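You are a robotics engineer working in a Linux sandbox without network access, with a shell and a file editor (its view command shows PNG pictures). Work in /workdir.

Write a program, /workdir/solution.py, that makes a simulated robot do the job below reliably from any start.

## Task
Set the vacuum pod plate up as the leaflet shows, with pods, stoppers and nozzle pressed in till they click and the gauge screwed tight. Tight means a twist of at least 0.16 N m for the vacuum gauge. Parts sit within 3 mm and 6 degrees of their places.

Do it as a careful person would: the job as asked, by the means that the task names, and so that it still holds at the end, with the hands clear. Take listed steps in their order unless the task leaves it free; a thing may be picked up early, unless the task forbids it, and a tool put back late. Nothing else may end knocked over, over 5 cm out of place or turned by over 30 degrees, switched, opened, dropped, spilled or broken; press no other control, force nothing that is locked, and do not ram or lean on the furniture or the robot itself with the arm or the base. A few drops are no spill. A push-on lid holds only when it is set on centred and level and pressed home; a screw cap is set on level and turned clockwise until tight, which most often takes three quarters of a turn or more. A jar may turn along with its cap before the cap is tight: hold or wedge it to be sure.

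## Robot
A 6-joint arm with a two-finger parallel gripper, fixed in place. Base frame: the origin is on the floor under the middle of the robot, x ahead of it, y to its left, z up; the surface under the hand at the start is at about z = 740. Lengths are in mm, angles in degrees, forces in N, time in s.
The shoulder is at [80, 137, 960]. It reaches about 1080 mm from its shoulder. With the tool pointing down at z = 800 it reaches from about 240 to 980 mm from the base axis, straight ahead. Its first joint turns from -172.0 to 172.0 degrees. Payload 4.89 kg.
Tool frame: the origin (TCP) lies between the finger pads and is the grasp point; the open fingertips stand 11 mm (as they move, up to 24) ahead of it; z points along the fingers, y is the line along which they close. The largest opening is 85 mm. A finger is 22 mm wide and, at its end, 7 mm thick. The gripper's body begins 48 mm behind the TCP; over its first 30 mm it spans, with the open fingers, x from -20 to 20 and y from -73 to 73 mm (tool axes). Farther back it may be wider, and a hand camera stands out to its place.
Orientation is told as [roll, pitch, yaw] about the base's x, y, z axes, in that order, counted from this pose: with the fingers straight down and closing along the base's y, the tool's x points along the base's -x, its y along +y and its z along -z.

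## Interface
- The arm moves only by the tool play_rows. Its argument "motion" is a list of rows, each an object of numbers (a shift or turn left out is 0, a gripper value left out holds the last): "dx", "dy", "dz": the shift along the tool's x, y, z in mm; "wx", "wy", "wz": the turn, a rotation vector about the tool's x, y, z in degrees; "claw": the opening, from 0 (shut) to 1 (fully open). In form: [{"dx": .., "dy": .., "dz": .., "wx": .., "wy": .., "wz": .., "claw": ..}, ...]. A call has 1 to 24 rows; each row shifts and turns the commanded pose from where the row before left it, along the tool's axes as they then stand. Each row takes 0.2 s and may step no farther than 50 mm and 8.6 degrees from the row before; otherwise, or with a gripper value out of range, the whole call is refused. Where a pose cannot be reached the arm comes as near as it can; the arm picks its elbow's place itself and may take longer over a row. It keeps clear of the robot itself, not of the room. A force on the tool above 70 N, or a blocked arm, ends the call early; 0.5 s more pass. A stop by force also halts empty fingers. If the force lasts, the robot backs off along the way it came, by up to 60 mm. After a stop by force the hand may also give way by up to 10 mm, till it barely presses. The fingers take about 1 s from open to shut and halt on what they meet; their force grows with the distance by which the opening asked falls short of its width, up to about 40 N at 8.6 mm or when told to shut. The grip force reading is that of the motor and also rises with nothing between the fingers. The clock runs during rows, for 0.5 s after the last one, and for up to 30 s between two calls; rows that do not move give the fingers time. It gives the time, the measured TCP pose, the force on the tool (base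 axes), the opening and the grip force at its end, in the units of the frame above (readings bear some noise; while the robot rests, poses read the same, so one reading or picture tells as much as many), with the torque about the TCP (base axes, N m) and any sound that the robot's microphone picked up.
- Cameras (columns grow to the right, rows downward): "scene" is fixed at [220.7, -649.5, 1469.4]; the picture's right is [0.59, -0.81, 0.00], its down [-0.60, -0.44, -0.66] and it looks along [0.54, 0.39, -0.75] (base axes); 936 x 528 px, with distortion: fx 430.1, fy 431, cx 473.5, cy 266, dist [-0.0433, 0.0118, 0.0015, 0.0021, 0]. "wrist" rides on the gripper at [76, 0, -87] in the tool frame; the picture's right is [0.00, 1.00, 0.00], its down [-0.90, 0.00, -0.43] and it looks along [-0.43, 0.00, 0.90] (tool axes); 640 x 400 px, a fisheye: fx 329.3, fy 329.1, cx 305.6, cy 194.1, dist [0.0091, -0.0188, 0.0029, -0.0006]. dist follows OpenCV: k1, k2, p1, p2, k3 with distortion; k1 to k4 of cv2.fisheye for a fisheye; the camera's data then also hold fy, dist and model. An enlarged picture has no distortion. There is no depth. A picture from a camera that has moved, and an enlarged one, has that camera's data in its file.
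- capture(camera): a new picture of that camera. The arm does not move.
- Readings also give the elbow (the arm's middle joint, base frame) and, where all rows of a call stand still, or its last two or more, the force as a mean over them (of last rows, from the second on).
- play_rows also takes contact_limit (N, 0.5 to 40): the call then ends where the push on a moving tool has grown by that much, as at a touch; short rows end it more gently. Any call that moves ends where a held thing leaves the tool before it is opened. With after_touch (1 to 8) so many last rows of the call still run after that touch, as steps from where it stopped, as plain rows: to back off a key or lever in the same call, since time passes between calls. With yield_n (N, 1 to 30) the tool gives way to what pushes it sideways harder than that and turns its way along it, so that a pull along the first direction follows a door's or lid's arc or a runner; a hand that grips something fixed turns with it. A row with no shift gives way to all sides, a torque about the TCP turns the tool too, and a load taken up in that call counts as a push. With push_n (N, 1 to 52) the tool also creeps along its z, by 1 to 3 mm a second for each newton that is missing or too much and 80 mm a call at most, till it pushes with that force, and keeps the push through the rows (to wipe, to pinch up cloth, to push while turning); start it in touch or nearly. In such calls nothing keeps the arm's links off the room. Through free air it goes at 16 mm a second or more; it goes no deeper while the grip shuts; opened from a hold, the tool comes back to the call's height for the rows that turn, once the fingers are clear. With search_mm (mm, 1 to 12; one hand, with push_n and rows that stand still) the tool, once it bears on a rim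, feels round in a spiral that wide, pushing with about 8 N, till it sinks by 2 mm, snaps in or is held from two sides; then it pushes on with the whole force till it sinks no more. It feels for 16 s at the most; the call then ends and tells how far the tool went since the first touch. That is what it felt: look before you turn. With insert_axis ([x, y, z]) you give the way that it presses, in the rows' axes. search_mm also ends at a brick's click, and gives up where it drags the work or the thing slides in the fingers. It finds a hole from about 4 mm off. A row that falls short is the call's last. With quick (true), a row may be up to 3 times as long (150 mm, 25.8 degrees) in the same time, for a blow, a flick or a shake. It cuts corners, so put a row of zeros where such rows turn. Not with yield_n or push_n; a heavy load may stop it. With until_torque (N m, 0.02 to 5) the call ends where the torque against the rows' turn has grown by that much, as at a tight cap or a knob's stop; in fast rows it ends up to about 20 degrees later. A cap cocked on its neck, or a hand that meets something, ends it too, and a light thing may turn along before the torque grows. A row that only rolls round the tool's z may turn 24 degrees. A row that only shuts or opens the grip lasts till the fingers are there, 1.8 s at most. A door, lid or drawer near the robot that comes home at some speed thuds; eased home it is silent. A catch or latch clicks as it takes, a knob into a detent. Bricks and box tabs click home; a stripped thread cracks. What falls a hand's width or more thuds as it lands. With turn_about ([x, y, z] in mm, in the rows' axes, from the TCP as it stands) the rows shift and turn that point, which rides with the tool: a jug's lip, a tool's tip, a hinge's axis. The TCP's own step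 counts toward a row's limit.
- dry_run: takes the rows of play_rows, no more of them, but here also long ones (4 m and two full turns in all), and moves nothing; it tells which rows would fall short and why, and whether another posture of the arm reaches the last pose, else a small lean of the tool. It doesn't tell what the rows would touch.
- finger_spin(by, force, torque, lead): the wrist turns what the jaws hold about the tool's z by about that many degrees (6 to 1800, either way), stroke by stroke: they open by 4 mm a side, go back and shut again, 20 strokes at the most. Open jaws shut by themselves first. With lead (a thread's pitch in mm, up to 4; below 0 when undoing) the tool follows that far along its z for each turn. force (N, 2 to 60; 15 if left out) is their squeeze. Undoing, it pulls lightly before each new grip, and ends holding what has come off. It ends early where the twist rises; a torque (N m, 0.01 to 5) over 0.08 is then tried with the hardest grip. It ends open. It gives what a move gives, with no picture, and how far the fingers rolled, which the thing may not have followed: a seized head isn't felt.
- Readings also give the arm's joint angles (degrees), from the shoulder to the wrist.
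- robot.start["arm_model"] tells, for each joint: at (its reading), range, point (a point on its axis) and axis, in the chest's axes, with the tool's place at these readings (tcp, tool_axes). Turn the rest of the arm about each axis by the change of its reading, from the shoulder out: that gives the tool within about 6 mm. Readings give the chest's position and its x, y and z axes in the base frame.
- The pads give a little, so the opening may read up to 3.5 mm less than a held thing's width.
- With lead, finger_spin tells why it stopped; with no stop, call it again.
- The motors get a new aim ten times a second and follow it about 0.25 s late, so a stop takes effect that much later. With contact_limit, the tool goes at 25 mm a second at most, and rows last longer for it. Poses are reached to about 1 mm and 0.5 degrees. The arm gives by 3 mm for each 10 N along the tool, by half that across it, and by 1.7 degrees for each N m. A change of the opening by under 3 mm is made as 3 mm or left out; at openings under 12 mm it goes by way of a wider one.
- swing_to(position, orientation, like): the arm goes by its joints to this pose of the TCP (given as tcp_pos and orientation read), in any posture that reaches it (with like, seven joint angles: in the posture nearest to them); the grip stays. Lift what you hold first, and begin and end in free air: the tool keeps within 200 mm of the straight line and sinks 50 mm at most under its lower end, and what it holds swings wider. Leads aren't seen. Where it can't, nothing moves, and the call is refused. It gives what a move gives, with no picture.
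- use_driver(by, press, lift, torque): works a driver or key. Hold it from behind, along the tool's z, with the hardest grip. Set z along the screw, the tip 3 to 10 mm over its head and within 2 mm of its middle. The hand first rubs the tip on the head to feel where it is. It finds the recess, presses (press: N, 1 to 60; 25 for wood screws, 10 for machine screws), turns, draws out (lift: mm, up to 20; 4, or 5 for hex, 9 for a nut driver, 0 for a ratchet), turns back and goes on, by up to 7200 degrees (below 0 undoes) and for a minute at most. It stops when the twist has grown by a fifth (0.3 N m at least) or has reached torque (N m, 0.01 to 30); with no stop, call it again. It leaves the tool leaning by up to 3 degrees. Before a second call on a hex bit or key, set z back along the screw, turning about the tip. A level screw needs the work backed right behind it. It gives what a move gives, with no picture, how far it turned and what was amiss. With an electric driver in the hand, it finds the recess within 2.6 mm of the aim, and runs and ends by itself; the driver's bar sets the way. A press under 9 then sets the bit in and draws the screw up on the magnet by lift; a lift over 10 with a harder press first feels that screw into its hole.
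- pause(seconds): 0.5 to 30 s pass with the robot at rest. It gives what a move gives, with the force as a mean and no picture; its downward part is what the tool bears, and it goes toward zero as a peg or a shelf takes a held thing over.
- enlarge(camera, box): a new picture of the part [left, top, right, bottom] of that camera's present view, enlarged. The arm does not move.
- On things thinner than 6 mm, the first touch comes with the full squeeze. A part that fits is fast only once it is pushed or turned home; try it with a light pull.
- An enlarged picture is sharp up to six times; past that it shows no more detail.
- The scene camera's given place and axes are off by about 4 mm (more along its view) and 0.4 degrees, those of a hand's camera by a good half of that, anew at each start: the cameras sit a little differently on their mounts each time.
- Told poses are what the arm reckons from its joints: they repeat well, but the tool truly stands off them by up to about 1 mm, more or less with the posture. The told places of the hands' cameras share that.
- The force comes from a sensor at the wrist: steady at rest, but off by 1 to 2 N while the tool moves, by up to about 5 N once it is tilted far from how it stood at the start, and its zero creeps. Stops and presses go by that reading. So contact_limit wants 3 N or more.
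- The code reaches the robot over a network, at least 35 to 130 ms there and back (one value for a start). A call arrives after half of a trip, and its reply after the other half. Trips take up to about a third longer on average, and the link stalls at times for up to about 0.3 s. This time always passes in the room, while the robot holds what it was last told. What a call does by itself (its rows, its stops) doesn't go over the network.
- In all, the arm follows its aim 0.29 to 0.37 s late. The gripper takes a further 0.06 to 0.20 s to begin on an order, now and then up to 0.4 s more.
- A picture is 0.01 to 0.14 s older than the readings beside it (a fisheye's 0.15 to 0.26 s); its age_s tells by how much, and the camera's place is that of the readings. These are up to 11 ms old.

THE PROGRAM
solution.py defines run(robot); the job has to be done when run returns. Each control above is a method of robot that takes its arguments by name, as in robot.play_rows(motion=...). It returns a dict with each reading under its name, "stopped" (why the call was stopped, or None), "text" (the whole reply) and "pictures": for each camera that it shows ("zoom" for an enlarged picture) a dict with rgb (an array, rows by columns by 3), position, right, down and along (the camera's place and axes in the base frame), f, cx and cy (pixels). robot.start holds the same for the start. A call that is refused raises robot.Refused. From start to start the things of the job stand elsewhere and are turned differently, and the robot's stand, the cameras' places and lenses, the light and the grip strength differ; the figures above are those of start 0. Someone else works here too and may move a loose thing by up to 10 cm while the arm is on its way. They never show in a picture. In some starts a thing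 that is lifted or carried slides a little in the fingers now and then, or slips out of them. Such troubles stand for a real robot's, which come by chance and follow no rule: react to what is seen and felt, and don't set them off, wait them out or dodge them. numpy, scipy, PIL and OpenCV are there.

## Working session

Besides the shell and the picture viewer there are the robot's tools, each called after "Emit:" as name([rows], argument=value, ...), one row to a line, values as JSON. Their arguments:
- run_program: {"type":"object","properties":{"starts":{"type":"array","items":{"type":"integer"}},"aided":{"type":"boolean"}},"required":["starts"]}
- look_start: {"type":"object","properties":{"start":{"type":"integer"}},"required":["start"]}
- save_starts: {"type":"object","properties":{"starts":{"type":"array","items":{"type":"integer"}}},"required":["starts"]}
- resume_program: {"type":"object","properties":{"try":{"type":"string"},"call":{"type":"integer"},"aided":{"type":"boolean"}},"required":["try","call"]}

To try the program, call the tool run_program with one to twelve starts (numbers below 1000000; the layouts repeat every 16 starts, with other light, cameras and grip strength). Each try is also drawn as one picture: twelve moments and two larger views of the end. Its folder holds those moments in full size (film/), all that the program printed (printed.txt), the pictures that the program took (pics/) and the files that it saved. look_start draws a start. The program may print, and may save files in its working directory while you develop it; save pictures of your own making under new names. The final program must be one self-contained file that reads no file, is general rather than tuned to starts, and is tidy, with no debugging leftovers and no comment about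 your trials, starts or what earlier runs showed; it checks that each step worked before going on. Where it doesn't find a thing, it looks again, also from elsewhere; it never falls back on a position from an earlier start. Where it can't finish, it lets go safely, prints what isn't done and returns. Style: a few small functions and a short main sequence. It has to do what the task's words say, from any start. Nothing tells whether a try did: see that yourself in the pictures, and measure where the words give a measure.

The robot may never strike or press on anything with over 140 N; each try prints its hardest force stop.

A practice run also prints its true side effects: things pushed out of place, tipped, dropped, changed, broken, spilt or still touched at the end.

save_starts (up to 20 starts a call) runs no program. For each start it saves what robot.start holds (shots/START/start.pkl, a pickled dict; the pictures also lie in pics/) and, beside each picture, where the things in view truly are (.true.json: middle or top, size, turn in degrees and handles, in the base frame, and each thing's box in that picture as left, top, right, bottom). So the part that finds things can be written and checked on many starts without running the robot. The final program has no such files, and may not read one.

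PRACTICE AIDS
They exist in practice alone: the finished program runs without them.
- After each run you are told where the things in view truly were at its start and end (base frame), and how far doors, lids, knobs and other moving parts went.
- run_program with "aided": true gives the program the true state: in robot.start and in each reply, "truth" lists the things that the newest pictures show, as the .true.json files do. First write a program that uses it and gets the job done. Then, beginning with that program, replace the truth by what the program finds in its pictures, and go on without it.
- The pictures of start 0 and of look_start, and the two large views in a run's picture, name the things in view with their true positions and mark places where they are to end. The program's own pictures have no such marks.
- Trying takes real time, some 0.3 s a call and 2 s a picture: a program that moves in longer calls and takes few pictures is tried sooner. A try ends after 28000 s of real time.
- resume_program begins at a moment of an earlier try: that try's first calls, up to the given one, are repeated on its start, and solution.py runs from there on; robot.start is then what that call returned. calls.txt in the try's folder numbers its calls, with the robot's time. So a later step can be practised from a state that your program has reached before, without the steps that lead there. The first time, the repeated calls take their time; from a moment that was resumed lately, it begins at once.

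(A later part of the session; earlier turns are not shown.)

```bash
cd /workdir/dev; cat p3_arm.py p4_plan.py p5_grasp.py
```

```text
# ---------------------------------------------------------------- the arm and its camera

class Setback(Exception):
    """A step did not work out."""


def tool_pose(reading):
    turn = Rotation.from_euler("xyz", reading["orientation"], degrees=True).as_rotvec(degrees=True)
    return frame(reading["tcp_pos"], turn) @ DOWN


def as_row(step, **extra):
    return dict(zip(("dx", "dy", "dz", "wx", "wy", "wz"), map(float, (*step[:3, 3], *turn_of(step)))), **extra)


STILL = {"dz": 0.0}
FULL_GAP = 85
STIFFNESS = 2.4     # N for each mm that the tool is held back


class Arm:
    """The robot, with all poses in the plate's frame."""

    def __init__(self, robot):
        self.robot = robot
        self.base = frame((0, 0, TABLE_TOP - ROUGH_TABLE_HEIGHT))
        self.lens = robot.start["pictures"]["wrist"]
        self.told_mount = inv(tool_pose(robot.start)) @ camera_pose(self.lens)
        self.mount = self.told_mount
        self.shoulder_in_base = np.add(robot.start["chest position"], robot.start["arm_model"]["point"][0])
        self.grey = 128.0       # the plate's colour in the hand camera
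        self.grasp = None       # what the fingers hold, and how
        self.heard = ""
        self.note(robot.start)

    def note(self, reading):
        self.reading, self.in_base, self.gap = reading, tool_pose(reading), reading["finger_gap"]
        self.heard += str(reading.get("heard", ""))
        return reading

    @property
    def pose(self):
        return self.base @ self.in_base

    @property
    def shoulder(self):
        return carry(self.base, self.shoulder_in_base)[0]

    def play(self, rows, **options):
        """Plays the rows; tells whether they ran to their end."""
        for first in range(0, len(rows), 24):
            if self.note(self.robot.play_rows(motion=rows[first:first + 24], **options))["stopped"]:
                return False
        return True

    def follow(self, poses, gap=None, rest=0, **options):
        poses = [self.pose, *poses]
        claw = {} if gap is None else {"claw": gap / FULL_GAP}
        return self.play([as_row(inv(a) @ b, **claw) for a, b in zip(poses, poses[1:])] + [STILL] * rest, **options)

    def slide(self, goal, step=20.0, **options):
        """Moves straight to a near pose."""
        way = inv(self.pose) @ goal
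        count = int(max(norm(way[:3, 3]) / step, norm(turn_of(way)) / 6)) + 1
        shares = np.arange(1, count + 1)[:, None] / count
        return self.follow(self.pose @ frame(shares * way[:3, 3], shares * turn_of(way)), **options)

    def set_gap(self, gap):
        self.play([{"claw": gap / FULL_GAP}])

    def photograph(self, point=None, radius=None, box=None):
        """An enlarged picture from the hand camera, of a box or of what lies round a point."""
        lens = self.lens
        height, width = lens["rgb"].shape[:2]
        if box is None:
            local = carry(inv(self.pose @ self.mount), point)[0]
            pixel = (lens["cx"], lens["cy"]) + unit(local[:2]) * lens["f"] * np.radians(angle(local, Z))
            half = np.clip(lens["f"] * np.arctan(radius / norm(local)), 54, height / 2)
            pixel = np.clip(pixel, half, (width - half, height - half))
            box = (*(pixel - half), *(pixel + half))
        picture = self.robot.enlarge(camera="wrist", box=[int(round(v)) for v in box])["pictures"]["zoom"]
        self.in_base = camera_pose(picture) @ inv(self.told_mount)
        hand = [np.c_[carry(self.pose, piece[:, :3]), piece[:, 3]] for piece in hand_pieces(self.gap)]
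        return View(picture, self.pose @ self.mount, self.grey, hand)


# ---------------------------------------------------------------- planning

def freedom(arm, tools, spheres, parts):
    """The clearance of hand and arm at each tool pose; negative where it is out of reach."""
    easy, _, links, radii = posture(arm.shoulder, tools)
    gaps = np.full(len(tools), -99.0)
    if easy.any():
        gaps[easy] = np.minimum(clearance(links[easy], radii, parts),
                                clearance(carry(tools[easy], spheres[:, :3]), spheres[:, 3], parts))
    return gaps


def sweep(arm, a, b):
    """Poses from a to b, a row apart, that keep the last joint inside its range."""
    rolls = posture(arm.shoulder, np.array([a, b]))[1]
    for count in itertools.count(1 + int(norm(b[:3, 3] - a[:3, 3]) / 45)):
        axes = unit(np.linspace(a[:3, 2], b[:3, 2], count + 1))
        poses = rolled(arm.shoulder, np.linspace(a[:3, 3], b[:3, 3], count + 1), axes, np.linspace(*rolls, count + 1))
        if Rotation.from_matrix((inv(poses[:-1]) @ poses[1:])[:, :3, :3]).magnitude().max() < np.radians(8.3):
            return poses[1:]


def detours(arm, start, goal):
    """Lists of poses to pass on the way from start to goal, the shortest first."""
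    def lifted(pose, height):
        return frame(max(height - pose[2, 3], 0) * Z) @ pose

    def drawn_in(pose, height):
        return frame(70 * unit((arm.shoulder - pose[:3, 3]) * (1, 1, 0))) @ lifted(pose, height)

    rolls = posture(arm.shoulder, np.array([start, goal]))[1]
    yield []
    for height, rise in itertools.product((70, 120, 180), (lifted, drawn_in)):
        yield [rise(start, height), rise(goal, height)]
    for height, rise in itertools.product((120, 180), (lifted, drawn_in)):
        hubs = [(np.clip(pose[0, 3], -330, 330), -130, height) for pose in (start, goal)]
        yield [rise(start, height), *rolled(arm.shoulder, np.array(hubs), np.array([-Z, -Z]), rolls), rise(goal, height)]


def route(arm, start, goal, spheres, parts):
    """Poses along a clear way from start to goal, or None."""
    ends = freedom(arm, np.array([start, goal]), spheres, parts)
    for stops in detours(arm, start, goal):
        stops = [start, *stops, goal]
        poses = np.concatenate([sweep(arm, a, b) for a, b in zip(stops, stops[1:]) if b is goal or abs(a - b).max() > 1e-3])
        before = np.concatenate([[start], poses[:-1]])
        checks = np.concatenate([poses, (before + poses) / 2])
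        away = [norm(checks[:, :3, 3] - end[:3, 3], axis=1) for end in (start, goal)]
        needed = np.minimum(15, np.minimum(ends[0] - 2 + 0.1 * away[0], ends[1] - 2 + 0.1 * away[1]))
        if np.all(freedom(arm, checks, spheres, parts) >= needed):
            return poses
    return None


def sight_poses(point, distance, slant):
    """Tool poses that show the point ahead of the fingers, and how far each strays from the distance and slant."""
    yaws, slants, shares = grid(np.arange(0, 360, 15), (-45, -33, -22, -10, 0, 10, 22, 33, 45), (1, 0.8)).T
    camera = frame(point) @ turned(Z, yaws) @ turned(Y, -slants) @ DOWN @ frame(np.outer(shares, -distance * Z)) @ turned(Y, 15)
    return camera @ frame((-76, 0, 87)), 0.5 * abs(abs(slants) - slant) + 40 * (1 - shares)


def effort(arm, tools):
    """Roughly the number of rows that it takes to get to each pose."""
    rolls = posture(arm.shoulder, np.concatenate([[arm.pose], tools]))[1]
    return (norm(tools[:, :3, 3] - arm.pose[:3, 3], axis=1) / 45
            + (abs(rolls[1:] - rolls[0]) + angle(tools[:, :3, 2], arm.pose[:3, 2])) / 8)


def with_load(gap, grasp):
    """The hand and the part in it as spheres in the tool's frame."""
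    load = grasp.held.skin if grasp else np.zeros((0, 3))
    return np.vstack([hand_spheres(round(gap)), np.c_[load, np.zeros(len(load))]])


def travel(arm, goals, costs, parts, gap=None):
    """Goes to the cheapest goal that has a clear way, and returns its index."""
    spheres = with_load(max(arm.gap, gap or 0), arm.grasp)
    for index in np.argsort(costs)[:30]:
        poses = route(arm, arm.pose, goals[index], spheres, parts) if np.isfinite(costs[index]) else None
        if poses is not None:
            if not arm.follow(poses, gap, rest=2):
                raise Setback(f"the arm stopped on its way ({arm.reading['stopped']})")
            return index
    raise Setback("there is no clear way")


def move_to_see(arm, point, distance, slant, parts, earlier=()):
    """Takes the camera to where it sees the point, from another side than in the earlier views."""
    tools, strays = sight_poses(point, distance, slant)
    eyes = carry(tools, arm.mount[:3, 3])[:, 0]
    sight = np.linspace(eyes, point + 60 * unit(eyes - point), 12).swapaxes(0, 1)
    others = [part for part in parts if norm(part.middle - point) > 25]
    costs = effort(arm, tools) + strays + 30 - clearance(sight, np.zeros(12), others)
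    for view in earlier:
        costs += 3 * np.maximum(40 - angle(eyes - point, view.eye - point), 0)
    costs[freedom(arm, tools, hand_spheres(FULL_GAP), parts) < 25] = np.inf
    travel(arm, tools, costs, parts, FULL_GAP)


# ---------------------------------------------------------------- the plate's frame

def search_views(arm):
    """Pictures that may show the plate: from the room's camera, then all round the hand."""
    height, width = arm.robot.start["pictures"]["scene"]["rgb"].shape[:2]
    for left in (width // 4, 0, width // 2):
        picture = arm.robot.enlarge(camera="scene", box=[left, 0, left + width // 2, height])["pictures"]["zoom"]
        yield View(picture, arm.base @ camera_pose(picture))
    height, width = arm.lens["rgb"].shape[:2]
    for roll in (None, -60, -120, 0, 60, 120, 165):
        if roll is not None:
            goal = rolled(arm.shoulder, arm.pose[:3, 3], arm.pose[:3, 2], roll)
            arm.follow(sweep(arm, arm.pose, goal), rest=2)
        for left in ((width - height) // 2, 0, width - height):
            yield arm.photograph(box=(left, 0, left + height, height))


def find_plate(arm):
    for view in search_views(arm):
        plate = spot_plate(view)
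        if plate is not None:
            arm.base = inv(plate) @ arm.base
            return
    raise Setback("the plate is not to be seen")


def calibrate(arm):
    """Views the holes from several sides to fix the plate's frame and how the camera really sits."""
    sights, mounts = [], []
    for x, roll, slant, distance in ((0, -120, 22, 340), (-90, -50, 33, 300), (90, 0, 10, 280), (-70, 50, 22, 300),
                                     (80, 120, 22, 320), (0, 0, 10, 350), (50, 80, 10, 350), (-50, -80, 10, 350)):
        tools, strays = sight_poses(np.array([x, 10, 0]), distance, slant)
        costs = abs(posture(arm.shoulder, tools)[1] - roll) + 5 * strays
        costs[freedom(arm, tools, hand_spheres(FULL_GAP), []) < 25] = np.inf
        travel(arm, tools, costs, [], FULL_GAP)
        told = arm.in_base
        view = arm.photograph(np.array([x, 10, 0]), 200)
        mounts.append(inv(told) @ arm.in_base @ arm.told_mount)
        holes, pixels = hole_pixels(view, 24)
        if len(holes) >= 5:
            sights.append((view, view.pose, holes, pixels))
        if len(sights) == 5:
            break
    if len(sights) < 3:
        raise Setback("the plate's holes cannot be measured")

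    def misses(v):
        for view, pose, _, _ in sights:
            view.pose = inv(frame(v[6:9], v[9] * Z)) @ pose @ frame(v[:3], v[3:6])
        return np.concatenate([(view.pixels(holes) - pixels).ravel() for view, _, holes, pixels in sights] + [v[:6] / 5])

    best = least_squares(misses, np.zeros(10), loss="soft_l1", f_scale=0.5)
    if np.median(abs(best.fun)) > 1:
        raise Setback("the views of the plate do not agree")
    arm.told_mount = frame(np.mean(mounts, 0)[:3, 3], turn_of(np.mean(mounts, 0)))
    arm.mount = arm.told_mount @ frame(best.x[:3], best.x[3:6])
    arm.base = inv(frame(best.x[6:9], best.x[9] * Z)) @ arm.base
    arm.grey *= np.median(np.vstack([sample(view.rgb, view.pixels(holes[None] - 18 * Y))[0] for view, _, holes, _ in sights]), 0)
    debug("calibrated", best.x.round(2), len(sights), [len(s[2]) for s in sights], np.median(abs(best.fun)).round(2), arm.grey)


# ---------------------------------------------------------------- choosing grasps

BACK_OFF = 55           # where a straight approach begins
UPRIGHT = 25            # tilts under this need no regrasp
CLEAR = 1.0             # the least room that the fingers need


@dataclass(frozen=True, eq=False)
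class Grasp:
    """How a part sits in the hand: `held` is posed in the tool's frame."""
    held: Part
    width: float
    cost: float

    @property
    def opening(self):
        return round(self.width + 13)

    @property
    def slant(self):
        """The angle between the hand and the part's top."""
        return angle(self.held.axis, -Z)


@lru_cache(None)
def grasps(kind):
    """Grasps across the part (a ring's wall) in which the pads meet only the place to be gripped, and end to end."""
    found, walls = [], (-19.6, 19.6) if kind is RING else (0,)
    for index, (z, width) in enumerate(kind.grips):
        for slant, depth, aside, wall in grid(np.arange(-170, 181, 10), (3.5, 5.5, 8), (-3, 0, 3), walls):
            if kind is RING:
                depth -= 4
            held = Part(kind, frame((aside, wall, fingertip(width) - depth)) @ turned(Y, 180 + slant) @ frame(-z * Z))
            spheres = hand_spheres(width + (5 if kind is RING else 2))
            if np.all(held.distance(spheres[:, :3]) - spheres[:, 3] > 0.7) and (slant % 180 and not wall or not aside):
                if kind is not RING or abs(slant) <= 40:
                    found.append(Grasp(held, width, 2 * index + (8 - depth) * 0.8 + abs(aside) * 0.4))
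    if kind not in (RING, PIN):
        for side, depth in grid((-90, 90), (5.5, 8)):
            pose = frame((fingertip(kind.length) - depth) * Z) @ turned(X, side) @ turned(Z, 90) @ frame(-kind.length / 2 * Z)
            found.append(Grasp(Part(kind, pose), kind.length, 12 - depth))
    return found


def poses_at_rest(kind, spots, tilt, headings):
    """The part's poses when it rests on the table at these spots, with either side of it up."""
    height = -carry(turned(Y, tilt), skin(kind) - kind.length / 2 * Z)[:, 2].min()
    x, y, heading, side = np.array([(*spot, h, s) for spot in spots for h in headings for s in (0, 180)], float).T
    return (frame(np.c_[x, y, np.full(len(x), TABLE_TOP + height)]) @ turned(Z, heading) @ turned(Y, tilt)
            @ turned(Z, side) @ frame(-kind.length / 2 * Z))


@lru_cache(None)
def flattest_rest(grasp):
    """The smallest tilt at which the part can be set on the table in this grasp, and the room that the hand has."""
    kind, spheres = grasp.held.kind, hand_spheres(grasp.opening)
    spheres = np.vstack([spheres, pad_spheres(grasp.width)])
    for tilt in kind.tilts:
        tools = poses_at_rest(kind, [(0, 0)], tilt, [0]) @ inv(grasp.held.pose)
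        room = (carry(tools, spheres[:, :3])[..., 2] - spheres[:, 3]).min(1) - TABLE_TOP
        room = room[tools[:, 2, 2] < -0.5].max(initial=0)
        if room > CLEAR:
            return tilt, room
    return np.inf, 0


def approach_room(arm, tools, grasp, others, target=None):
    """The room that the hand has at each tool pose, open and shut, and on the straight way there."""
    open_hand = hand_spheres(grasp.opening)
    room = freedom(arm, tools, np.vstack([open_hand, pad_spheres(grasp.width)]), others)
    for back in (0, 12, 28, BACK_OFF):
        fine = room > 0
        if fine.any():
            poses = tools[fine] @ frame(-back * Z)
            room[fine] = np.minimum(room[fine], freedom(arm, poses, open_hand, others + [target] * bool(target)) + 2 * (not back))
    return room


def grasp_options(arm, part, others, wanted):
    """(cost, tool pose, grasp) for each clear way to take the part in one of the wanted grasps."""
    options, spins = [], posed(part.middle, part.axis, part.kind) @ turned(Z, np.arange(0, 360, 10))
    for grasp in wanted:
        tools = spins @ inv(grasp.held.pose)
        tools = tools[(tools[:, 2, 2] < -0.5) & (abs(tools[:, 2, 1]) < 0.45)]
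        if len(tools):
            room = approach_room(arm, tools, grasp, others, part)
            costs = (grasp.cost + 0.15 * effort(arm, tools) + 12 / np.maximum(room, 0.1) + 12 * abs(tools[:, 2, 1])
                     + 0.04 * angle(tools[:, :3, 2], -Z))
            options += [(cost, tool, grasp) for cost, tool in zip(costs[room > CLEAR], tools[room > CLEAR])]
    return options


def is_upright(part):
    return part.tilt < UPRIGHT or part.kind is RING


def homing_options(arm, grasp, home, others):
    """The part's poses in its place, turned every way, and what each costs in this grasp."""
    homes = home.pose @ turned(Z, np.arange(0, 360, 10))
    tools = homes @ inv(grasp.held.pose)
    around = [part for part in others if norm(part.middle[:2] - home.middle[:2]) > 10]
    room = approach_room(arm, tools, grasp, around)
    return homes, np.where(room > 0, 0.15 * effort(arm, tools) + 30 / np.maximum(room, 0.1), np.inf)


def seating_options(arm, part, others, home):
    """Ways to take the part from its top so that it can be fitted in its place."""
    return grasp_options(arm, part, others, [grasp for grasp in grasps(part.kind) if grasp.slant < 1
                                             and np.isfinite(homing_options(arm, grasp, home, others)[1]).any()])


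def righting_options(arm, part, others):
    """Ways to take the part so that it can be set down as near to upright as may be."""
    by_tilt = {}
    for grasp in grasps(part.kind):
        if abs(grasp.slant - part.tilt) < 62:
            by_tilt.setdefault(flattest_rest(grasp)[0], []).append(grasp)
    for tilt in sorted(by_tilt.keys() - {np.inf}):
        options = grasp_options(arm, part, others, by_tilt[tilt])
        if options:
            return [(cost + 12 / flattest_rest(grasp)[1] + 0.04 * abs(grasp.slant - tilt), tool, grasp) for cost, tool, grasp in options]
    return []


def free_spots(arm, others):
    """Roomy spots on the table near the hand, and how far each is from the next part."""
    spots = grid(np.arange(-440, 441, 40), (-230, -265, -300), (TABLE_TOP,))
    space = np.min([part.distance(spots) for part in others] + [np.full(len(spots), 110)], 0)
    best = np.argsort(norm(spots - arm.pose[:3, 3], axis=1) - 8 * space + abs(spots[:, 0]))[:14]
    return spots[best], space[best]


def resting_options(arm, grasp, others):
    """Part poses on the free table for the held part, and what each costs."""
    kind, (tilt, _) = grasp.held.kind, flattest_rest(grasp)
    if tilt == np.inf:
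        raise Setback(f"the {kind.name} cannot be set down as it is held")
    spots, space = free_spots(arm, others)
    places = poses_at_rest(kind, spots[:, :2], tilt, np.arange(0, 360, 20))
    tools = places @ inv(grasp.held.pose)
    room = approach_room(arm, tools, grasp, others)
    costs = 0.2 * effort(arm, tools) + 12 / np.maximum(room, 0.1) + 300 / np.repeat(space + 1, 36)
    next_grasp = turned(Y, -tilt / 2) @ frame(kind.length / 2 * Z) @ DOWN
    next_room = np.max([freedom(arm, places @ turned(Z, side) @ next_grasp @ turned(Z, roll) @ frame(-50 * Z), BODY, others)
                        for side in (0, 180) for roll in (0, 180)], 0)
    return places, np.where(room > CLEAR, costs + 30 - next_room, np.inf)
```

```bash
cd /workdir/dev; cat p6_bench.py dbg.py
```

```text
# ---------------------------------------------------------------- keeping track of the parts

SURVEY_SPOTS = grid((-440, -220, 0, 220, 440), (-210, 0, 200), (-25,))


class Bench:
    """Where the loose parts lie, and which places on the plate are done."""

    def __init__(self):
        self.loose = []
        self.fitted = {}
        self.mishaps = []       # tool poses at which a grasp has failed

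    @property
    def parts(self):
        return self.loose + list(self.fitted.values())

    def besides(self, part):
        return [other for other in self.parts if other is not part]

    def nearest(self, kind, point, within=np.inf):
        near = [part for part in self.loose if part.kind is kind and norm(part.middle - point) < within]
        return min(near, key=lambda part: norm(part.middle - point), default=None)

    def missing(self, kind):
        return max(kind.count - sum(part.kind is kind for part in self.parts), 0)

    def observe(self, view):
        """Brings the list of loose parts up to date with a picture."""
        for seen in detect(view):
            if any(part.kind.colour == seen.kind.colour and view.covers(part, seen.middle) for part in self.fitted.values()):
                continue
            known = self.nearest(seen.kind, seen.middle, 20)
            if known:
                self.loose.remove(known)
                other_view = max(known.views, key=lambda old: parallax(old, view, seen.middle) * old.scale(seen.middle), default=view)
                both = max((fit(start, [other_view, view]) for start in (known, seen)), key=lambda part: part.match)
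                seen = both if both.match > max(FAIR_MATCH, 0.8 * seen.match) else seen
            self.loose.append(seen)
        for part in self.loose:
            in_sight = view.shows(part) > 0.95 and not any(view.covers(other, part.middle) for other in self.besides(part) if is_sure(other))
            if in_sight and view not in part.views and not (is_sure(part) and fit(part, [view], (2, 1), (1, 2)).match > 0.5):
                part.match *= 0.55
        self.loose = [part for part in self.loose if part.match > 0.28]
        debug("observed", *[brief(p) for p in self.loose if view in p.views])


def parallax(a, b, point):
    return angle(a.eye - point, b.eye - point)


def is_sure(part):
    """Has it been seen from two sides, or been put there by the hand?"""
    return part.match > FAIR_MATCH and (not part.views or parallax(part.views[0], part.views[-1], part.middle) > 12)


def confirm(arm, bench):
    """Takes a close look at each part that is in doubt."""
    for _ in range(20):
        part = min((part for part in bench.loose if not is_sure(part)), key=lambda part: norm(part.middle - arm.pose[:3, 3]), default=None)
        if part is None:
            return
        with suppress(Setback):
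            bench.observe(look_at(arm, bench, part.middle, part.views))
        if part in bench.loose:
            part.match *= 0.7
            bench.loose = [part for part in bench.loose if part.match > 0.28]


def survey(arm, bench, kinds, first=None):
    """Looks over the bench, beginning near `first`, till all parts of these kinds are known."""
    for slant in (0, 28):
        spots = [] if first is None else [np.r_[first[:2], -25]]
        spots += [spot for spot in SURVEY_SPOTS if abs(spot[0]) > 100 or spot[1] < 100]
        here = arm.pose[:3, 3] if first is None else first
        while spots and any(map(bench.missing, kinds)):
            here = spots.pop(np.argmin([norm(spot - here) for spot in spots]))
            with suppress(Setback):
                move_to_see(arm, here, 370, slant, bench.parts)
                bench.observe(arm.photograph(here, 280))
            if not (spots and any(map(bench.missing, kinds))):
                confirm(arm, bench)


def look_at(arm, bench, point, earlier):
    """A close picture of what lies round the point, from another side than the earlier ones."""
    move_to_see(arm, point, 250, 22, bench.parts, earlier)
    return arm.photograph(point, 125)


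def measure(arm, bench, part):
    """The part's pose from two close pictures that agree."""
    kind, point, views = part.kind, part.middle, []
    for _ in range(5):
        views.append(look_at(arm, bench, point, views))
        bench.observe(views[-1])
        part = bench.nearest(kind, point, 130)
        if part is None:
            break
        point = part.middle
        if len(part.views) == 2 and set(part.views) <= set(views) and parallax(*part.views, point) > 28 - 4 * len(views):
            rivals = [fit(rival, part.views) for rival in readings(views[-1], views[-1].pixels(point), [kind])]
            best = max([part, *rivals], key=lambda rival: rival.match - 0.03 * (rival is not part))
            if best is not part: debug("RIVAL", brief(part), brief(best))
            bench.loose[bench.loose.index(part)] = best
            return best
    if part:
        bench.loose.remove(part)
    raise Setback(f"the {kind.name} is not where it was")


import pickle, time
np.set_printoptions(suppress=True, precision=2, linewidth=200)
_LOG = open("log.txt", "w")
_T = [0.0]
def debug(*a):
    _LOG.write("%6.1f " % _T[0] + " ".join(str(x) for x in a) + "\n"); _LOG.flush()
_note = Arm.note
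def _note2(self, reading):
    _T[0] = reading["time_s"]
    return _note(self, reading)
Arm.note = _note2

_N = [0]
def keep(name, view, part=None):
    im = np.clip(view.rgb * 125, 0, 255).astype(np.uint8).copy()
    im[cv2.morphologyEx(view.free, cv2.MORPH_GRADIENT, np.ones((2, 2))) > 0] = (0, 200, 255)
    if part is not None:
        pts, n, seen, dist = find_edges(part, view, 1.5)
        if len(pts) >= 10:
            for a, b, dd in zip(view.pixels(carry(part.pose, pts)), seen, dist):
                cv2.circle(im, np.int32(a * 16), 20, (0, 255, 0) if dd > .5 and norm(a - b) / view.scale(part.middle) < .5 else (255, 0, 255), -1, cv2.LINE_AA, 4)
    _N[0] += 1
    cv2.imwrite("k%03d_%s_%d.jpg" % (_N[0], name, _T[0]), im[..., ::-1])

def brief(p):
    return "%s(%.0f,%.0f,%.0f t%.0f a%.0f m%.2f v%d)" % (p.kind.name, *p.middle, p.tilt, np.degrees(np.arctan2(p.axis[1], p.axis[0])) * (p.tilt > 8), p.match, len(p.views))

class TimeUp(BaseException): pass
class Counted:
    def __init__(self, robot): self._r = robot; self.start = robot.start; self.Refused = robot.Refused; self.n = 0
    def __getattr__(self, name):
        def call(**k):
            if _T[0] > _CAP[0]: raise TimeUp
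            self.n += 1
            return getattr(self._r, name)(**k)
        return call
_CAP = [1900]
RESUME = None
def dump(arm, bench):
    flat = lambda p: (p.kind.name, p.pose, p.match)
    start = dict(arm.robot.start); start["pictures"] = {k: {**v, "rgb": v["rgb"][..., :1] * 0} for k, v in start["pictures"].items()}
    if not _S: pickle.dump(start, open("start.pkl", "wb")); _S.append(1)
    pickle.dump(dict(arm={k: getattr(arm, k) for k in ("base", "mount", "told_mount", "grey")}, loose=[flat(p) for p in bench.loose],
                     fitted=[STEPS.index(s) for s in bench.fitted]), open("state_%d.pkl" % arm.robot.n, "wb"))
    debug("  call", arm.robot.n)
_S = []
def resumed(robot):
    robot = Counted(robot)
    if not RESUME: return Arm(robot), Bench()
    now = robot.start
    robot.start = pickle.load(open("/workdir/runs/%s/start.pkl" % RESUME[0], "rb"))
    arm, bench = Arm(robot), Bench()
    st = pickle.load(open("/workdir/runs/%s/state_%d.pkl" % RESUME, "rb"))
    for k, v in st["arm"].items(): setattr(arm, k, v)
    arm.play([STILL]); robot.n += RESUME[1]; _CAP[0] = _T[0] + 900
    bench.loose = [Part(next(k for k in KINDS if k.name == n), p, m) for n, p, m in st["loose"]]
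    bench.fitted = {STEPS[i]: STEPS[i].home for i in st["fitted"]}
    return arm, bench
_run = run
def run(robot):
    try: _run(robot)
    except TimeUp: print("TIME UP")
```

```bash
cd /workdir/dev; cat p7_skills.py
```

```text
# ---------------------------------------------------------------- taking and setting down

def shifted(pose, shift):
    return frame(shift) @ pose


def pick(arm, bench, part, options):
    """Takes the part in the cheapest of the options and lifts it clear."""
    costs, tools, wanted = zip(*options)
    tools, costs = np.array(tools), np.array(costs)
    for mishap in bench.mishaps:
        costs += 15 * (norm(tools[:, :3, 3] - mishap[:3, 3], axis=1) < 8) * (angle(tools[:, :3, 0], mishap[:3, 0]) < 25)
    index = travel(arm, tools @ frame(-BACK_OFF * Z), costs, bench.parts, max(grasp.opening for grasp in wanted))
    grasp = wanted[index]
    debug("pick", brief(part), "slant", round(grasp.slant), grasp.width, "cost", round(costs[index], 1), "tool", tools[index][:3, 2], "y", tools[index][:3, 1])
    arm.set_gap(grasp.opening)
    view = arm.photograph(part.middle, 55)
    now = fit(part, [view], (3, 2, 1), (2, 3))
    debug("  check", round(now.match, 2), now.middle - part.middle, round(angle(now.axis, part.axis), 1), round(view.shows(part), 2))
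    keep("pick", view, now)
    bench.mishaps.append(tools[index])
    if now.match < 0.5 or norm(now.middle - part.middle) > 4:
        raise Setback(f"the {part.kind.name} has moved")
    tool = shifted(tools[index], fit(part, [*part.views, view], (2, 1)).middle - part.middle)
    arm.slide(tool, contact_limit=7)
    short = (inv(arm.pose) @ tool)[2, 3]
    if short < 2.5:
        arm.set_gap(0)
        arm.play([STILL])
    debug("  grip", round(short, 1), arm.gap, arm.reading["grip_force"], arm.reading["contact_force"])
    if short >= 2.5 or not -4 < arm.gap - grasp.width < 3:
        let_go(arm, grasp.opening)
        raise Setback(f"the fingers did not get hold of the {part.kind.name}")
    bench.loose.remove(part)
    arm.grasp = grasp
    if part.kind is GAUGE and norm(part.middle[:2] - STUD) < 8:
        arm.note(arm.robot.finger_spin(by=-1800, force=40, lead=-1.5))
    if not arm.slide(shifted(arm.pose, 45 * Z), step=12):
        raise Setback(f"the {part.kind.name} could not be lifted ({arm.reading['stopped']})")


def let_go(arm, gap):
    arm.grasp = None
    arm.set_gap(gap)
    arm.slide(arm.pose @ frame(-BACK_OFF * Z), step=14)


def sight_held(arm):
    """Finds how the part sits in the fingers by now."""
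    grasp, kind = arm.grasp, arm.grasp.held.kind
    view = arm.photograph(carry(arm.pose, grasp.held.middle)[0], 22 + kind.length / 2 + kind.radius / 2)
    fits = []
    for turn, shift in ((0, 0), (0, 7), (-15, 0), (15, 0), (-15, 7), (15, 7), (-35, 3), (35, 3), (-60, 3), (60, 3)):
        pivot = frame((fingertip(arm.gap) - 6) * Z)
        guess = Part(kind, arm.pose @ frame(shift * Z) @ pivot @ turned(Y, turn) @ inv(pivot) @ grasp.held.pose)
        fits.append(fit(guess, [view], spread=(3, 6)))
        if fits[-1].match > 0.72 and len(fits) == 1:
            break
    best = max(fits, key=lambda part: part.match)
    now = Part(kind, inv(arm.pose) @ best.pose)
    debug("  in hand", round(best.match, 2), len(fits), now.middle - grasp.held.middle, turn_of(frame(turn=np.degrees(np.cross(grasp.held.axis, now.axis)))), "gap", arm.gap)
    keep("held", view, best)
    if best.match < 0.45:
        raise Setback(f"the {kind.name} is not to be seen in the fingers")
    arm.grasp = Grasp(now, grasp.width, grasp.cost)


def set_down(arm, bench):
    """Sets the held part on the free table, as near to upright as its grasp allows."""
    sight_held(arm)
    places, costs = resting_options(arm, arm.grasp, bench.parts)
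    place = places[travel(arm, shifted(places @ inv(arm.grasp.held.pose), 30 * Z), costs, bench.parts)]
    sight_held(arm)
    grasp = arm.grasp
    tool = place @ inv(grasp.held.pose)
    arm.slide(shifted(tool, 6 * Z))
    arm.slide(shifted(tool, -3 * Z), step=1.5, contact_limit=3.5)
    part = Part(grasp.held.kind, arm.pose @ grasp.held.pose)
    debug("  set down", part.middle, round(part.tilt), "dz", (arm.pose - tool)[2, 3].round(1), str(arm.reading["stopped"])[:40], arm.reading["contact_force"])
    let_go(arm, grasp.opening)
    bench.loose.append(part)
    return part


def make_room(arm, bench, part):
    """Moves a neighbour away that keeps the fingers from the part."""
    for other in sorted(bench.loose, key=lambda other: other.distance(part.middle)):
        if other is not part and other.distance(part.middle) < 90 and righting_options(arm, other, bench.besides(other)):
            other = measure(arm, bench, other)
            options = righting_options(arm, other, bench.besides(other))
            if options:
                pick(arm, bench, other, options)
                set_down(arm, bench)
                return
    raise Setback(f"the fingers cannot get at the {part.kind.name}")


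def fetch(arm, bench, home):
    """Gets a part for that place into the hand by its top; one that lies is first stood up."""
    kind, place = home.kind, home.middle
    if not bench.nearest(kind, place):
        survey(arm, bench, [kind])
    choice = [part for part in bench.loose if part.kind is kind]
    if not choice:
        raise Setback(f"no {kind.name} is to be found")
    part = min(choice, key=lambda part: norm(part.middle - place) + 3 * part.tilt + 1000 * (not is_sure(part)))
    for _ in range(6):
        part = measure(arm, bench, part)
        others = bench.besides(part)
        options = seating_options(arm, part, others, home) if is_upright(part) else []
        if options:
            return pick(arm, bench, part, options)
        options = righting_options(arm, part, others)
        if options:
            pick(arm, bench, part, options)
            part = set_down(arm, bench)
        else:
            make_room(arm, bench, part)
    raise Setback(f"the {kind.name} will not stand up")


# ---------------------------------------------------------------- fitting

@dataclass(frozen=True)
class Step:
    kind: Kind
    xy: tuple
    foot: float     # the height of the part's lower end when it is home
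    entry: float    # and where it first meets the work

    @property
    def home(self):
        return Part(self.kind, frame((*self.xy, self.foot)))


STEPS = ([Step(GAUGE, STUD, 5, 15)]
         + [Step(STOPPER, xy, -STEM, 0) for xy in STOPPER_PORTS]
         + [Step(POD, xy, -STEM, 0) for xy in POD_PORTS]
         + [Step(RING, xy, 36, 43) for xy in POD_PORTS]
         + [Step(PIN, xy, -STEM, 0) for xy in PIN_HOLES]
         + [Step(NOZZLE, NOZZLE_PORT, -STEM, 0)])
HOVER = 65


def foot_height(arm):
    return (arm.pose @ arm.grasp.held.pose)[2, 3]


def line_up(arm, bench, step):
    """Brings the held part over its place, upright; returns the tool's pose for it when it is home."""
    homes, costs = homing_options(arm, arm.grasp, step.home, bench.parts)
    lift = (step.entry - step.foot + HOVER) * Z
    home = homes[travel(arm, shifted(homes @ inv(arm.grasp.held.pose), lift), costs, bench.parts)]
    view = arm.photograph(np.array([*step.xy, 0]), 120)
    in_front = bench.parts + [Part(step.kind, arm.pose @ arm.grasp.held.pose)]
    offsets = [view.onto(pixel, frame()) - hole for hole, pixel in zip(*hole_pixels(view, 8))
               if not any(view.covers(part, hole) for part in in_front)]
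    if offsets:
        arm.base = shifted(arm.base, -np.median(offsets, 0))
    debug("  holes", len(offsets), np.median(offsets, 0) if offsets else None)
    sight_held(arm)
    if arm.grasp.slant > UPRIGHT:
        raise Setback(f"the {step.kind.name} has turned in the fingers")
    return home @ inv(arm.grasp.held.pose)


def lower(arm, step, tool):
    """Lowers the part into its place till it meets resistance."""
    if not arm.slide(shifted(tool, (step.entry - step.foot + 5) * Z), step=15, rest=1):
        raise Setback(f"the {step.kind.name} did not get to its place")
    arm.slide(shifted(tool, (step.entry - step.foot + 4) * Z), rest=1)
    arm.slide(shifted(tool, -1.5 * Z), step=2.5, contact_limit=7)
    debug("  lowered", foot_height(arm).round(1), (arm.pose - tool)[:3, 3], arm.reading["contact_force"], str(arm.reading["stopped"])[:40])


def feel_in(arm, force):
    down = arm.pose[:3, :3].T @ -Z
    arm.play([STILL] * 3, push_n=force, search_mm=4, insert_axis=down.tolist())
    debug("  felt", foot_height(arm).round(1), arm.reading["stopped"], arm.heard)


def push_home(arm, way):
    """Pushes down over that way, harder each time, till there is a click; tells whether there was."""
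    down, start = arm.pose[:3, :3].T @ -Z, arm.pose[2, 3]
    for depth in (min(way, 3) + 8, *[3] * 8):
        if "snap" in arm.heard or start - arm.pose[2, 3] > way + 6 or arm.reading["contact_force"][2] > 36:
            break
        arm.play([as_row(frame(down * depth / 4))] * 4 + [STILL] * 2)
        debug("  push", (start - arm.pose[2, 3]).round(1), arm.reading["contact_force"], arm.heard)
    arm.play([as_row(frame(-down * max(arm.reading["contact_force"][2], 0) / STIFFNESS / 2))] * 2)
    return "snap" in arm.heard


def press_on_top(arm, step):
    """Presses a part that stands in its port with the shut fingertips."""
    top = step.foot + step.kind.length
    tool = from_axes(*arm.pose[:3, :3].T, (*step.xy, top + fingertip(0)))
    arm.slide(shifted(tool, 25 * Z), gap=0, rest=5)
    arm.slide(shifted(tool, -2 * Z), step=3, contact_limit=5)
    clicked = push_home(arm, arm.pose[2, 3] - tool[2, 3])
    arm.slide(shifted(tool, BACK_OFF * Z))
    return clicked


def screw_on(arm):
    for _ in range(4):
        arm.note(arm.robot.finger_spin(by=720, force=30, torque=0.25, lead=1.5))
        debug("  spun", arm.reading["text"][:200].replace("\n", " | "), foot_height(arm).round(1))
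        if "torque asked" in arm.reading["text"]:
            return True
    return False


def install(arm, bench, step):
    """Fits the held part in its place and lets go of it."""
    kind = step.kind
    for attempt in range(3):
        tool = line_up(arm, bench, step)
        arm.heard = ""
        lower(arm, step, tool)
        reached = step.entry - (1.5 if kind is RING else 3.5)
        if foot_height(arm) > reached and kind is not RING:
            feel_in(arm, 12)
        if foot_height(arm) <= reached:
            break
        arm.slide(shifted(arm.pose, 40 * Z))
    else:
        raise Setback(f"the {kind.name} does not go into its place")
    fast = screw_on(arm) if kind is GAUGE else kind in (RING, PIN) or push_home(arm, foot_height(arm) - step.foot)
    let_go(arm, arm.grasp.opening)
    if not fast and (kind is GAUGE or not press_on_top(arm, step)):
        bench.loose.append(step.home)
        raise Setback(f"the {kind.name} is not fast")
    bench.fitted[step] = step.home


def check(arm, bench, step):
    """Measures the part in its place; one that is not home counts as loose again."""
    home, views = step.home, []
    for _ in range(4):
        views.append(look_at(arm, bench, home.middle, views))
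        if len(views) > 1:
            part = fit(home, views[-2:])
            debug("  checked", step.kind.name, round(part.match, 2), part.middle - home.middle, round(part.tilt, 1))
            keep("check", views[-1], part)
            if part.match > 0.5 and norm(part.middle - home.middle) < 2.2 and part.tilt < 4.5:
                return
    del bench.fitted[step]
    for view in views:
        bench.observe(view)
    raise Setback(f"the {step.kind.name} does not sit right")


def put_anywhere(arm, bench):
    """Lowers whatever the fingers hold onto a free spot of the table, by touch."""
    spots = free_spots(arm, bench.parts)[0]
    tools = rolled(arm.shoulder, spots + 90 * Z, np.tile(-Z, (len(spots), 1)), 0)
    travel(arm, tools, np.arange(len(tools)), bench.parts)
    arm.slide(shifted(arm.pose, -80 * Z), step=4, contact_limit=4)
    bench.loose.append(Part(arm.grasp.held.kind, arm.pose @ arm.grasp.held.pose))
    let_go(arm, FULL_GAP)


def recover(arm, bench):
    """Gets back to an empty hand; a part that has left the fingers is looked for."""
    if not arm.grasp:
        return
    kind, point = arm.grasp.held.kind, arm.pose[:3, 3]
    arm.play([STILL] * 5)
    debug("recover", arm.gap, arm.reading["grip_force"])
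    try:
        set_down(arm, bench)
    except Setback:
        if arm.gap > 6:
            return put_anywhere(arm, bench)
        arm.grasp = None
        arm.slide(shifted(arm.pose, max(120 - point[2], 0) * Z), contact_limit=10)
        survey(arm, bench, [kind], point)


def carry_out(arm, bench, step):
    """Does one step of the leaflet, trying again after setbacks."""
    for _ in range(6):
        try:
            debug("STEP", step.kind.name, step.xy); dump(arm, bench)
            if step not in bench.fitted:
                fetch(arm, bench, step.home)
                install(arm, bench, step)
            return check(arm, bench, step)
        except Setback as setback:
            debug("SETBACK", setback)
            try:
                recover(arm, bench)
            except Setback as setback:
                debug("SETBACK in recover", setback)


def run(robot):
    arm, bench = resumed(robot)
    if not bench.parts:
        find_plate(arm)
        calibrate(arm)
        survey(arm, bench, KINDS)
    debug("LOOSE", *map(brief, bench.loose))
    debug("missing", [(k.name, bench.missing(k)) for k in KINDS if bench.missing(k)])
    for step in STEPS:
        if step not in bench.fitted and (step.kind is not RING or Step(POD, step.xy, -STEM, 0) in bench.fitted):
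            carry_out(arm, bench, step)
    move_to_see(arm, np.zeros(3), 370, 10, bench.parts)
    for step in STEPS:
        if step not in bench.fitted:
            print("not done:", step.kind.name, step.xy)
```

```bash
cd /workdir/dev; cat t12.py rv.py at.py ed.py mk.sh; ls /workdir/runs; ls /workdir/runs/013_start6 | head -30; grep -n -i "pin" /workdir/runs/013_start6/log.txt | tail -40
```

```text
from rv import *
g=min((g for g in grasps(PIN) if g.slant<1),key=lambda g:g.cost)
for run,t in (('013_start13',856.4),('013_start6',836.6),('013_start8',753.4),('013_start8',876.8),('013_start4',786.5)):
    v=max((rview(run,t,16,k) for k in (0,1)),key=lambda v:v.f); out=[]
    for turn,shift in ((0,0),(-15,7)):
        pv=frame((fingertip(16)-6)*Z)
        p=fit(Part(PIN,v.tool@frame(shift*Z)@pv@turned(Y,turn)@inv(pv)@g.held.pose),[v],spread=(3,6))
        lk=Patch(v,p.middle,PIN).likeness(p,1)[0]; now=Part(PIN,inv(v.tool)@p.pose)
        out.append('m%.2f edge %.2f like %.2f %s %.0f'%(p.match,p.match**2/lk,lk,(now.middle-g.held.middle).round(1),angle(now.axis,g.held.axis)))
    print(run,*out,sep=' | ')
# rebuild views of a run
from lib import *
load('p1_model.py','p2_vision.py','p2b_parts.py','p3_arm.py','p4_plan.py','p5_grasp.py','p6_bench.py')
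import glob,json,at
from PIL import Image
from mont import mont
def state(run,t):
    calls=[l.split() for l in open(run+'/calls.txt')]
    n=max(int(c[0]) for c in calls if float(c[1])<=t+.2)
    fs=sorted(glob.glob(run+'/state_*.pkl'),key=lambda f:int(f.split('_')[-1][:-4]))
    fs=[f for f in fs if int(f.split('_')[-1][:-4])<=n] or fs[:1]
    return pickle.load(open(fs[-1],'rb'))
def rview(run,t,gap=85,k=0):
    run='/workdir/runs/'+run
    f=at.at(run,[t])[0]
    if k:
        P=sorted(glob.glob(run+'/pics/*_zoom.png'),key=lambda f:int(f.split('/')[-1].split('_')[0])); f=P[P.index(f)+k]
    d=json.load(open(f[:-4]+'.json')); d['rgb']=np.array(Image.open(f).convert('RGB'))
    a=state(run,t)['arm']; tool=a['base']@camera_pose(d)@inv(a['told_mount'])
    v=View(d,tool@a['mount'],a['grey'],[np.c_[carry(tool,p[:,:3]),p[:,3]] for p in hand_pieces(gap)]); v.tool=tool; v.file=f
    return v
def overlay(view,parts):
    im=np.clip(view.rgb*125,0,255).astype(np.uint8).copy()
    for part in parts:
        pts,n,seen,dist=find_edges(part,view,1.5)
        if len(pts)>=10:
            for a,b,dd in zip(view.pixels(carry(part.pose,pts)),seen,dist):
                cv2.circle(im,np.int32(a*16),20,(0,255,0) if dd>.5 and norm(a-b)/view.scale(part.middle)<.5 else (255,0,255),-1,cv2.LINE_AA,4)
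    return Image.fromarray(im)
def brief(p):
    return "%s(%.1f,%.1f,%.1f t%.0f a%.0f m%.2f v%d)" % (p.kind.name, *p.middle, p.tilt, np.degrees(np.arctan2(p.axis[1], p.axis[0])) * (p.tilt > 8), p.match, len(p.views))
# at.py RUN t1 t2 ... -> picture files taken at those times
import sys,glob
def at(run,ts):
    calls=[l.split() for l in open(run+'/calls.txt')]
    en=[c for c in calls if c[-1]=='enlarge']
    pics=sorted(glob.glob(run+'/pics/*_zoom.png'),key=lambda f:int(f.split('/')[-1].split('_')[0]))
    return [pics[min(range(len(en)),key=lambda i:abs(float(en[i][1])-float(t)-.05))] for t in ts]
if __name__=='__main__': print(*at(sys.argv[1],sys.argv[2:]))
def sub(f,a,b,n=1):
    s=open(f).read(); assert s.count(a)>=1,(f,a); open(f,'w').write(s.replace(a,b) if n==0 else s.replace(a,b,n))
def between(f,a,b,new):
    s=open(f).read(); i=s.index(a); j=len(s) if b is None else s.index(b,i+1); open(f,'w').write(s[:i]+new+s[j:])
#!/bin/bash
cd /workdir/dev; cat "$@" > /workdir/solution.py
002_start0
003_start0
004_start0
005_start0
006_start1
007_start1
008_start0
008_start5
008_start8
008_start9
009_start1
010_start0
010_start1
010_start2
010_start3
010_start8
010_start9
011_start2
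012_start2
013_start10
013_start11
013_start12
013_start13
013_start4
013_start5
013_start6
013_start8
calls.txt
film
film.png
k001_pick_159.jpg
k002_held_168.jpg
k003_check_274.jpg
k004_pick_284.jpg
k005_held_293.jpg
k006_check_311.jpg
k007_pick_322.jpg
k008_held_329.jpg
k009_held_333.jpg
k010_pick_347.jpg
k011_held_356.jpg
k012_check_373.jpg
k013_pick_390.jpg
k014_held_399.jpg
k015_check_415.jpg
k016_pick_446.jpg
k017_held_455.jpg
k018_check_473.jpg
k019_pick_491.jpg
k020_held_500.jpg
k021_check_516.jpg
k022_pick_531.jpg
k023_held_539.jpg
k024_held_545.jpg
k025_pick_562.jpg
k026_held_569.jpg
k027_held_574.jpg
298:1394.5 observed pin(-26,64,20 t91 a72 m0.65 v1)
299:1402.0 observed pin(6,59,6 t85 a147 m0.73 v1)
300:1409.7 observed pin(-41,51,16 t85 a53 m0.61 v1)
301:1417.6 observed pin(-41,52,13 t75 a50 m0.63 v1)
302:1426.2 observed pin(-9,66,9 t118 a-30 m0.67 v1)
303:1433.3 observed pin(-25,63,21 t90 a72 m0.66 v1)
304:1441.2 observed pin(-15,69,18 t79 a-37 m0.71 v1)
307:1464.6 observed pin(17,56,8 t85 a-31 m0.81 v1)
309:1480.3 observed pin(-31,66,17 t95 a55 m0.61 v1)
310:1488.0 observed pin(5,59,11 t84 a149 m0.72 v1)
316:1513.6 SETBACK no pin is to be found
317:1513.6 STEP pin (-143, -18)
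321:1536.2 observed pin(17,53,13 t107 a144 m0.81 v1)
322:1545.5 observed pin(-32,67,13 t93 a54 m0.60 v1)
324:1559.8 observed pin(5,59,11 t85 a148 m0.73 v1)
325:1566.5 observed pin(-14,61,30 t20 a-85 m0.84 v1)
326:1573.8 observed pin(-26,64,21 t89 a70 m0.64 v1)
327:1582.2 observed pin(5,59,9 t80 a149 m0.72 v1)
328:1589.8 observed pin(-41,51,13 t76 a51 m0.62 v1)
329:1597.1 observed pin(-9,66,10 t118 a-32 m0.67 v1)
330:1603.4 observed pin(-25,63,22 t91 a72 m0.65 v1)
331:1610.1 observed pin(-5,66,9 t101 a-31 m0.73 v1)
332:1617.0 observed pin(-27,64,18 t90 a73 m0.66 v1)
333:1624.3 observed pin(-6,66,10 t100 a-31 m0.73 v1)
334:1631.9 observed pin(-26,63,20 t91 a72 m0.64 v1)
335:1639.7 observed pin(-4,65,12 t107 a-25 m0.71 v2)
336:1647.3 observed pin(-26,63,20 t91 a72 m0.66 v1)
337:1655.0 observed pin(-14,68,17 t80 a-36 m0.73 v1)
345:1709.7 observed pin(-35,69,15 t97 a40 m0.72 v1)
346:1718.2 observed pin(-7,72,10 t114 a-9 m0.67 v1)
347:1726.3 observed pin(-30,57,12 t103 a-110 m0.67 v1)
348:1734.7 observed pin(-14,69,19 t78 a-34 m0.72 v1)
350:1751.2 observed nozzle(250,229,-25 t92 a174 m0.75 v2) pin(-64,60,12 t99 a30 m0.80 v1)
358:1789.4 observed pin(-56,65,10 t91 a-157 m0.78 v1) nozzle(250,229,-25 t89 a175 m0.76 v2)
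359:1798.2 observed pin(-17,59,27 t18 a-64 m0.78 v1) gauge(-28,53,30 t88 a-159 m0.63 v1)
360:1805.6 observed pin(8,77,12 t79 a-175 m0.64 v1)
368:1847.8 observed pin(-36,70,15 t100 a39 m0.73 v1)
369:1858.4 observed pin(-13,70,15 t78 a-34 m0.72 v1)
370:1864.6 observed pin(-12,70,15 t81 a-33 m0.69 v2)
372:1881.2 observed pin(250,234,-31 t106 a10 m0.65 v1)
```

```bash
cd /workdir/runs; grep -h "in hand" 01[0-3]*/log.txt | awk '{print $4,$5}' | sort | uniq -c | sort -k2n | head -80; nproc; free -g
```

```text
      1 0.02 10
      1 0.06 10
      1 0.15 10
      1 0.16 10
      1 0.2 10
      1 0.63 10
      1 0.65 10
      1 0.66 10
      5 0.67 10
      3 0.68 10
      4 0.69 10
      6 0.7 10
      4 0.71 10
      3 0.72 10
      6 0.72 1
      3 0.73 10
     13 0.73 1
      7 0.74 1
      1 0.75 10
     15 0.75 1
      2 0.76 10
     22 0.76 1
      1 0.77 10
     15 0.77 1
     22 0.78 1
     31 0.79 1
      1 0.8 10
     20 0.8 1
      2 0.81 10
     29 0.81 1
     25 0.82 1
     27 0.83 1
     24 0.84 1
     22 0.85 1
     24 0.86 1
     23 0.87 1
     20 0.88 1
     22 0.89 1
     21 0.9 1
     19 0.91 1
     15 0.92 1
     14 0.93 1
      5 0.94 1
      1 0.95 1
2
               total        used        free      shared  buff/cache   available
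Mem:               3           0           3           0           0           3
Swap:              0           0           0
```

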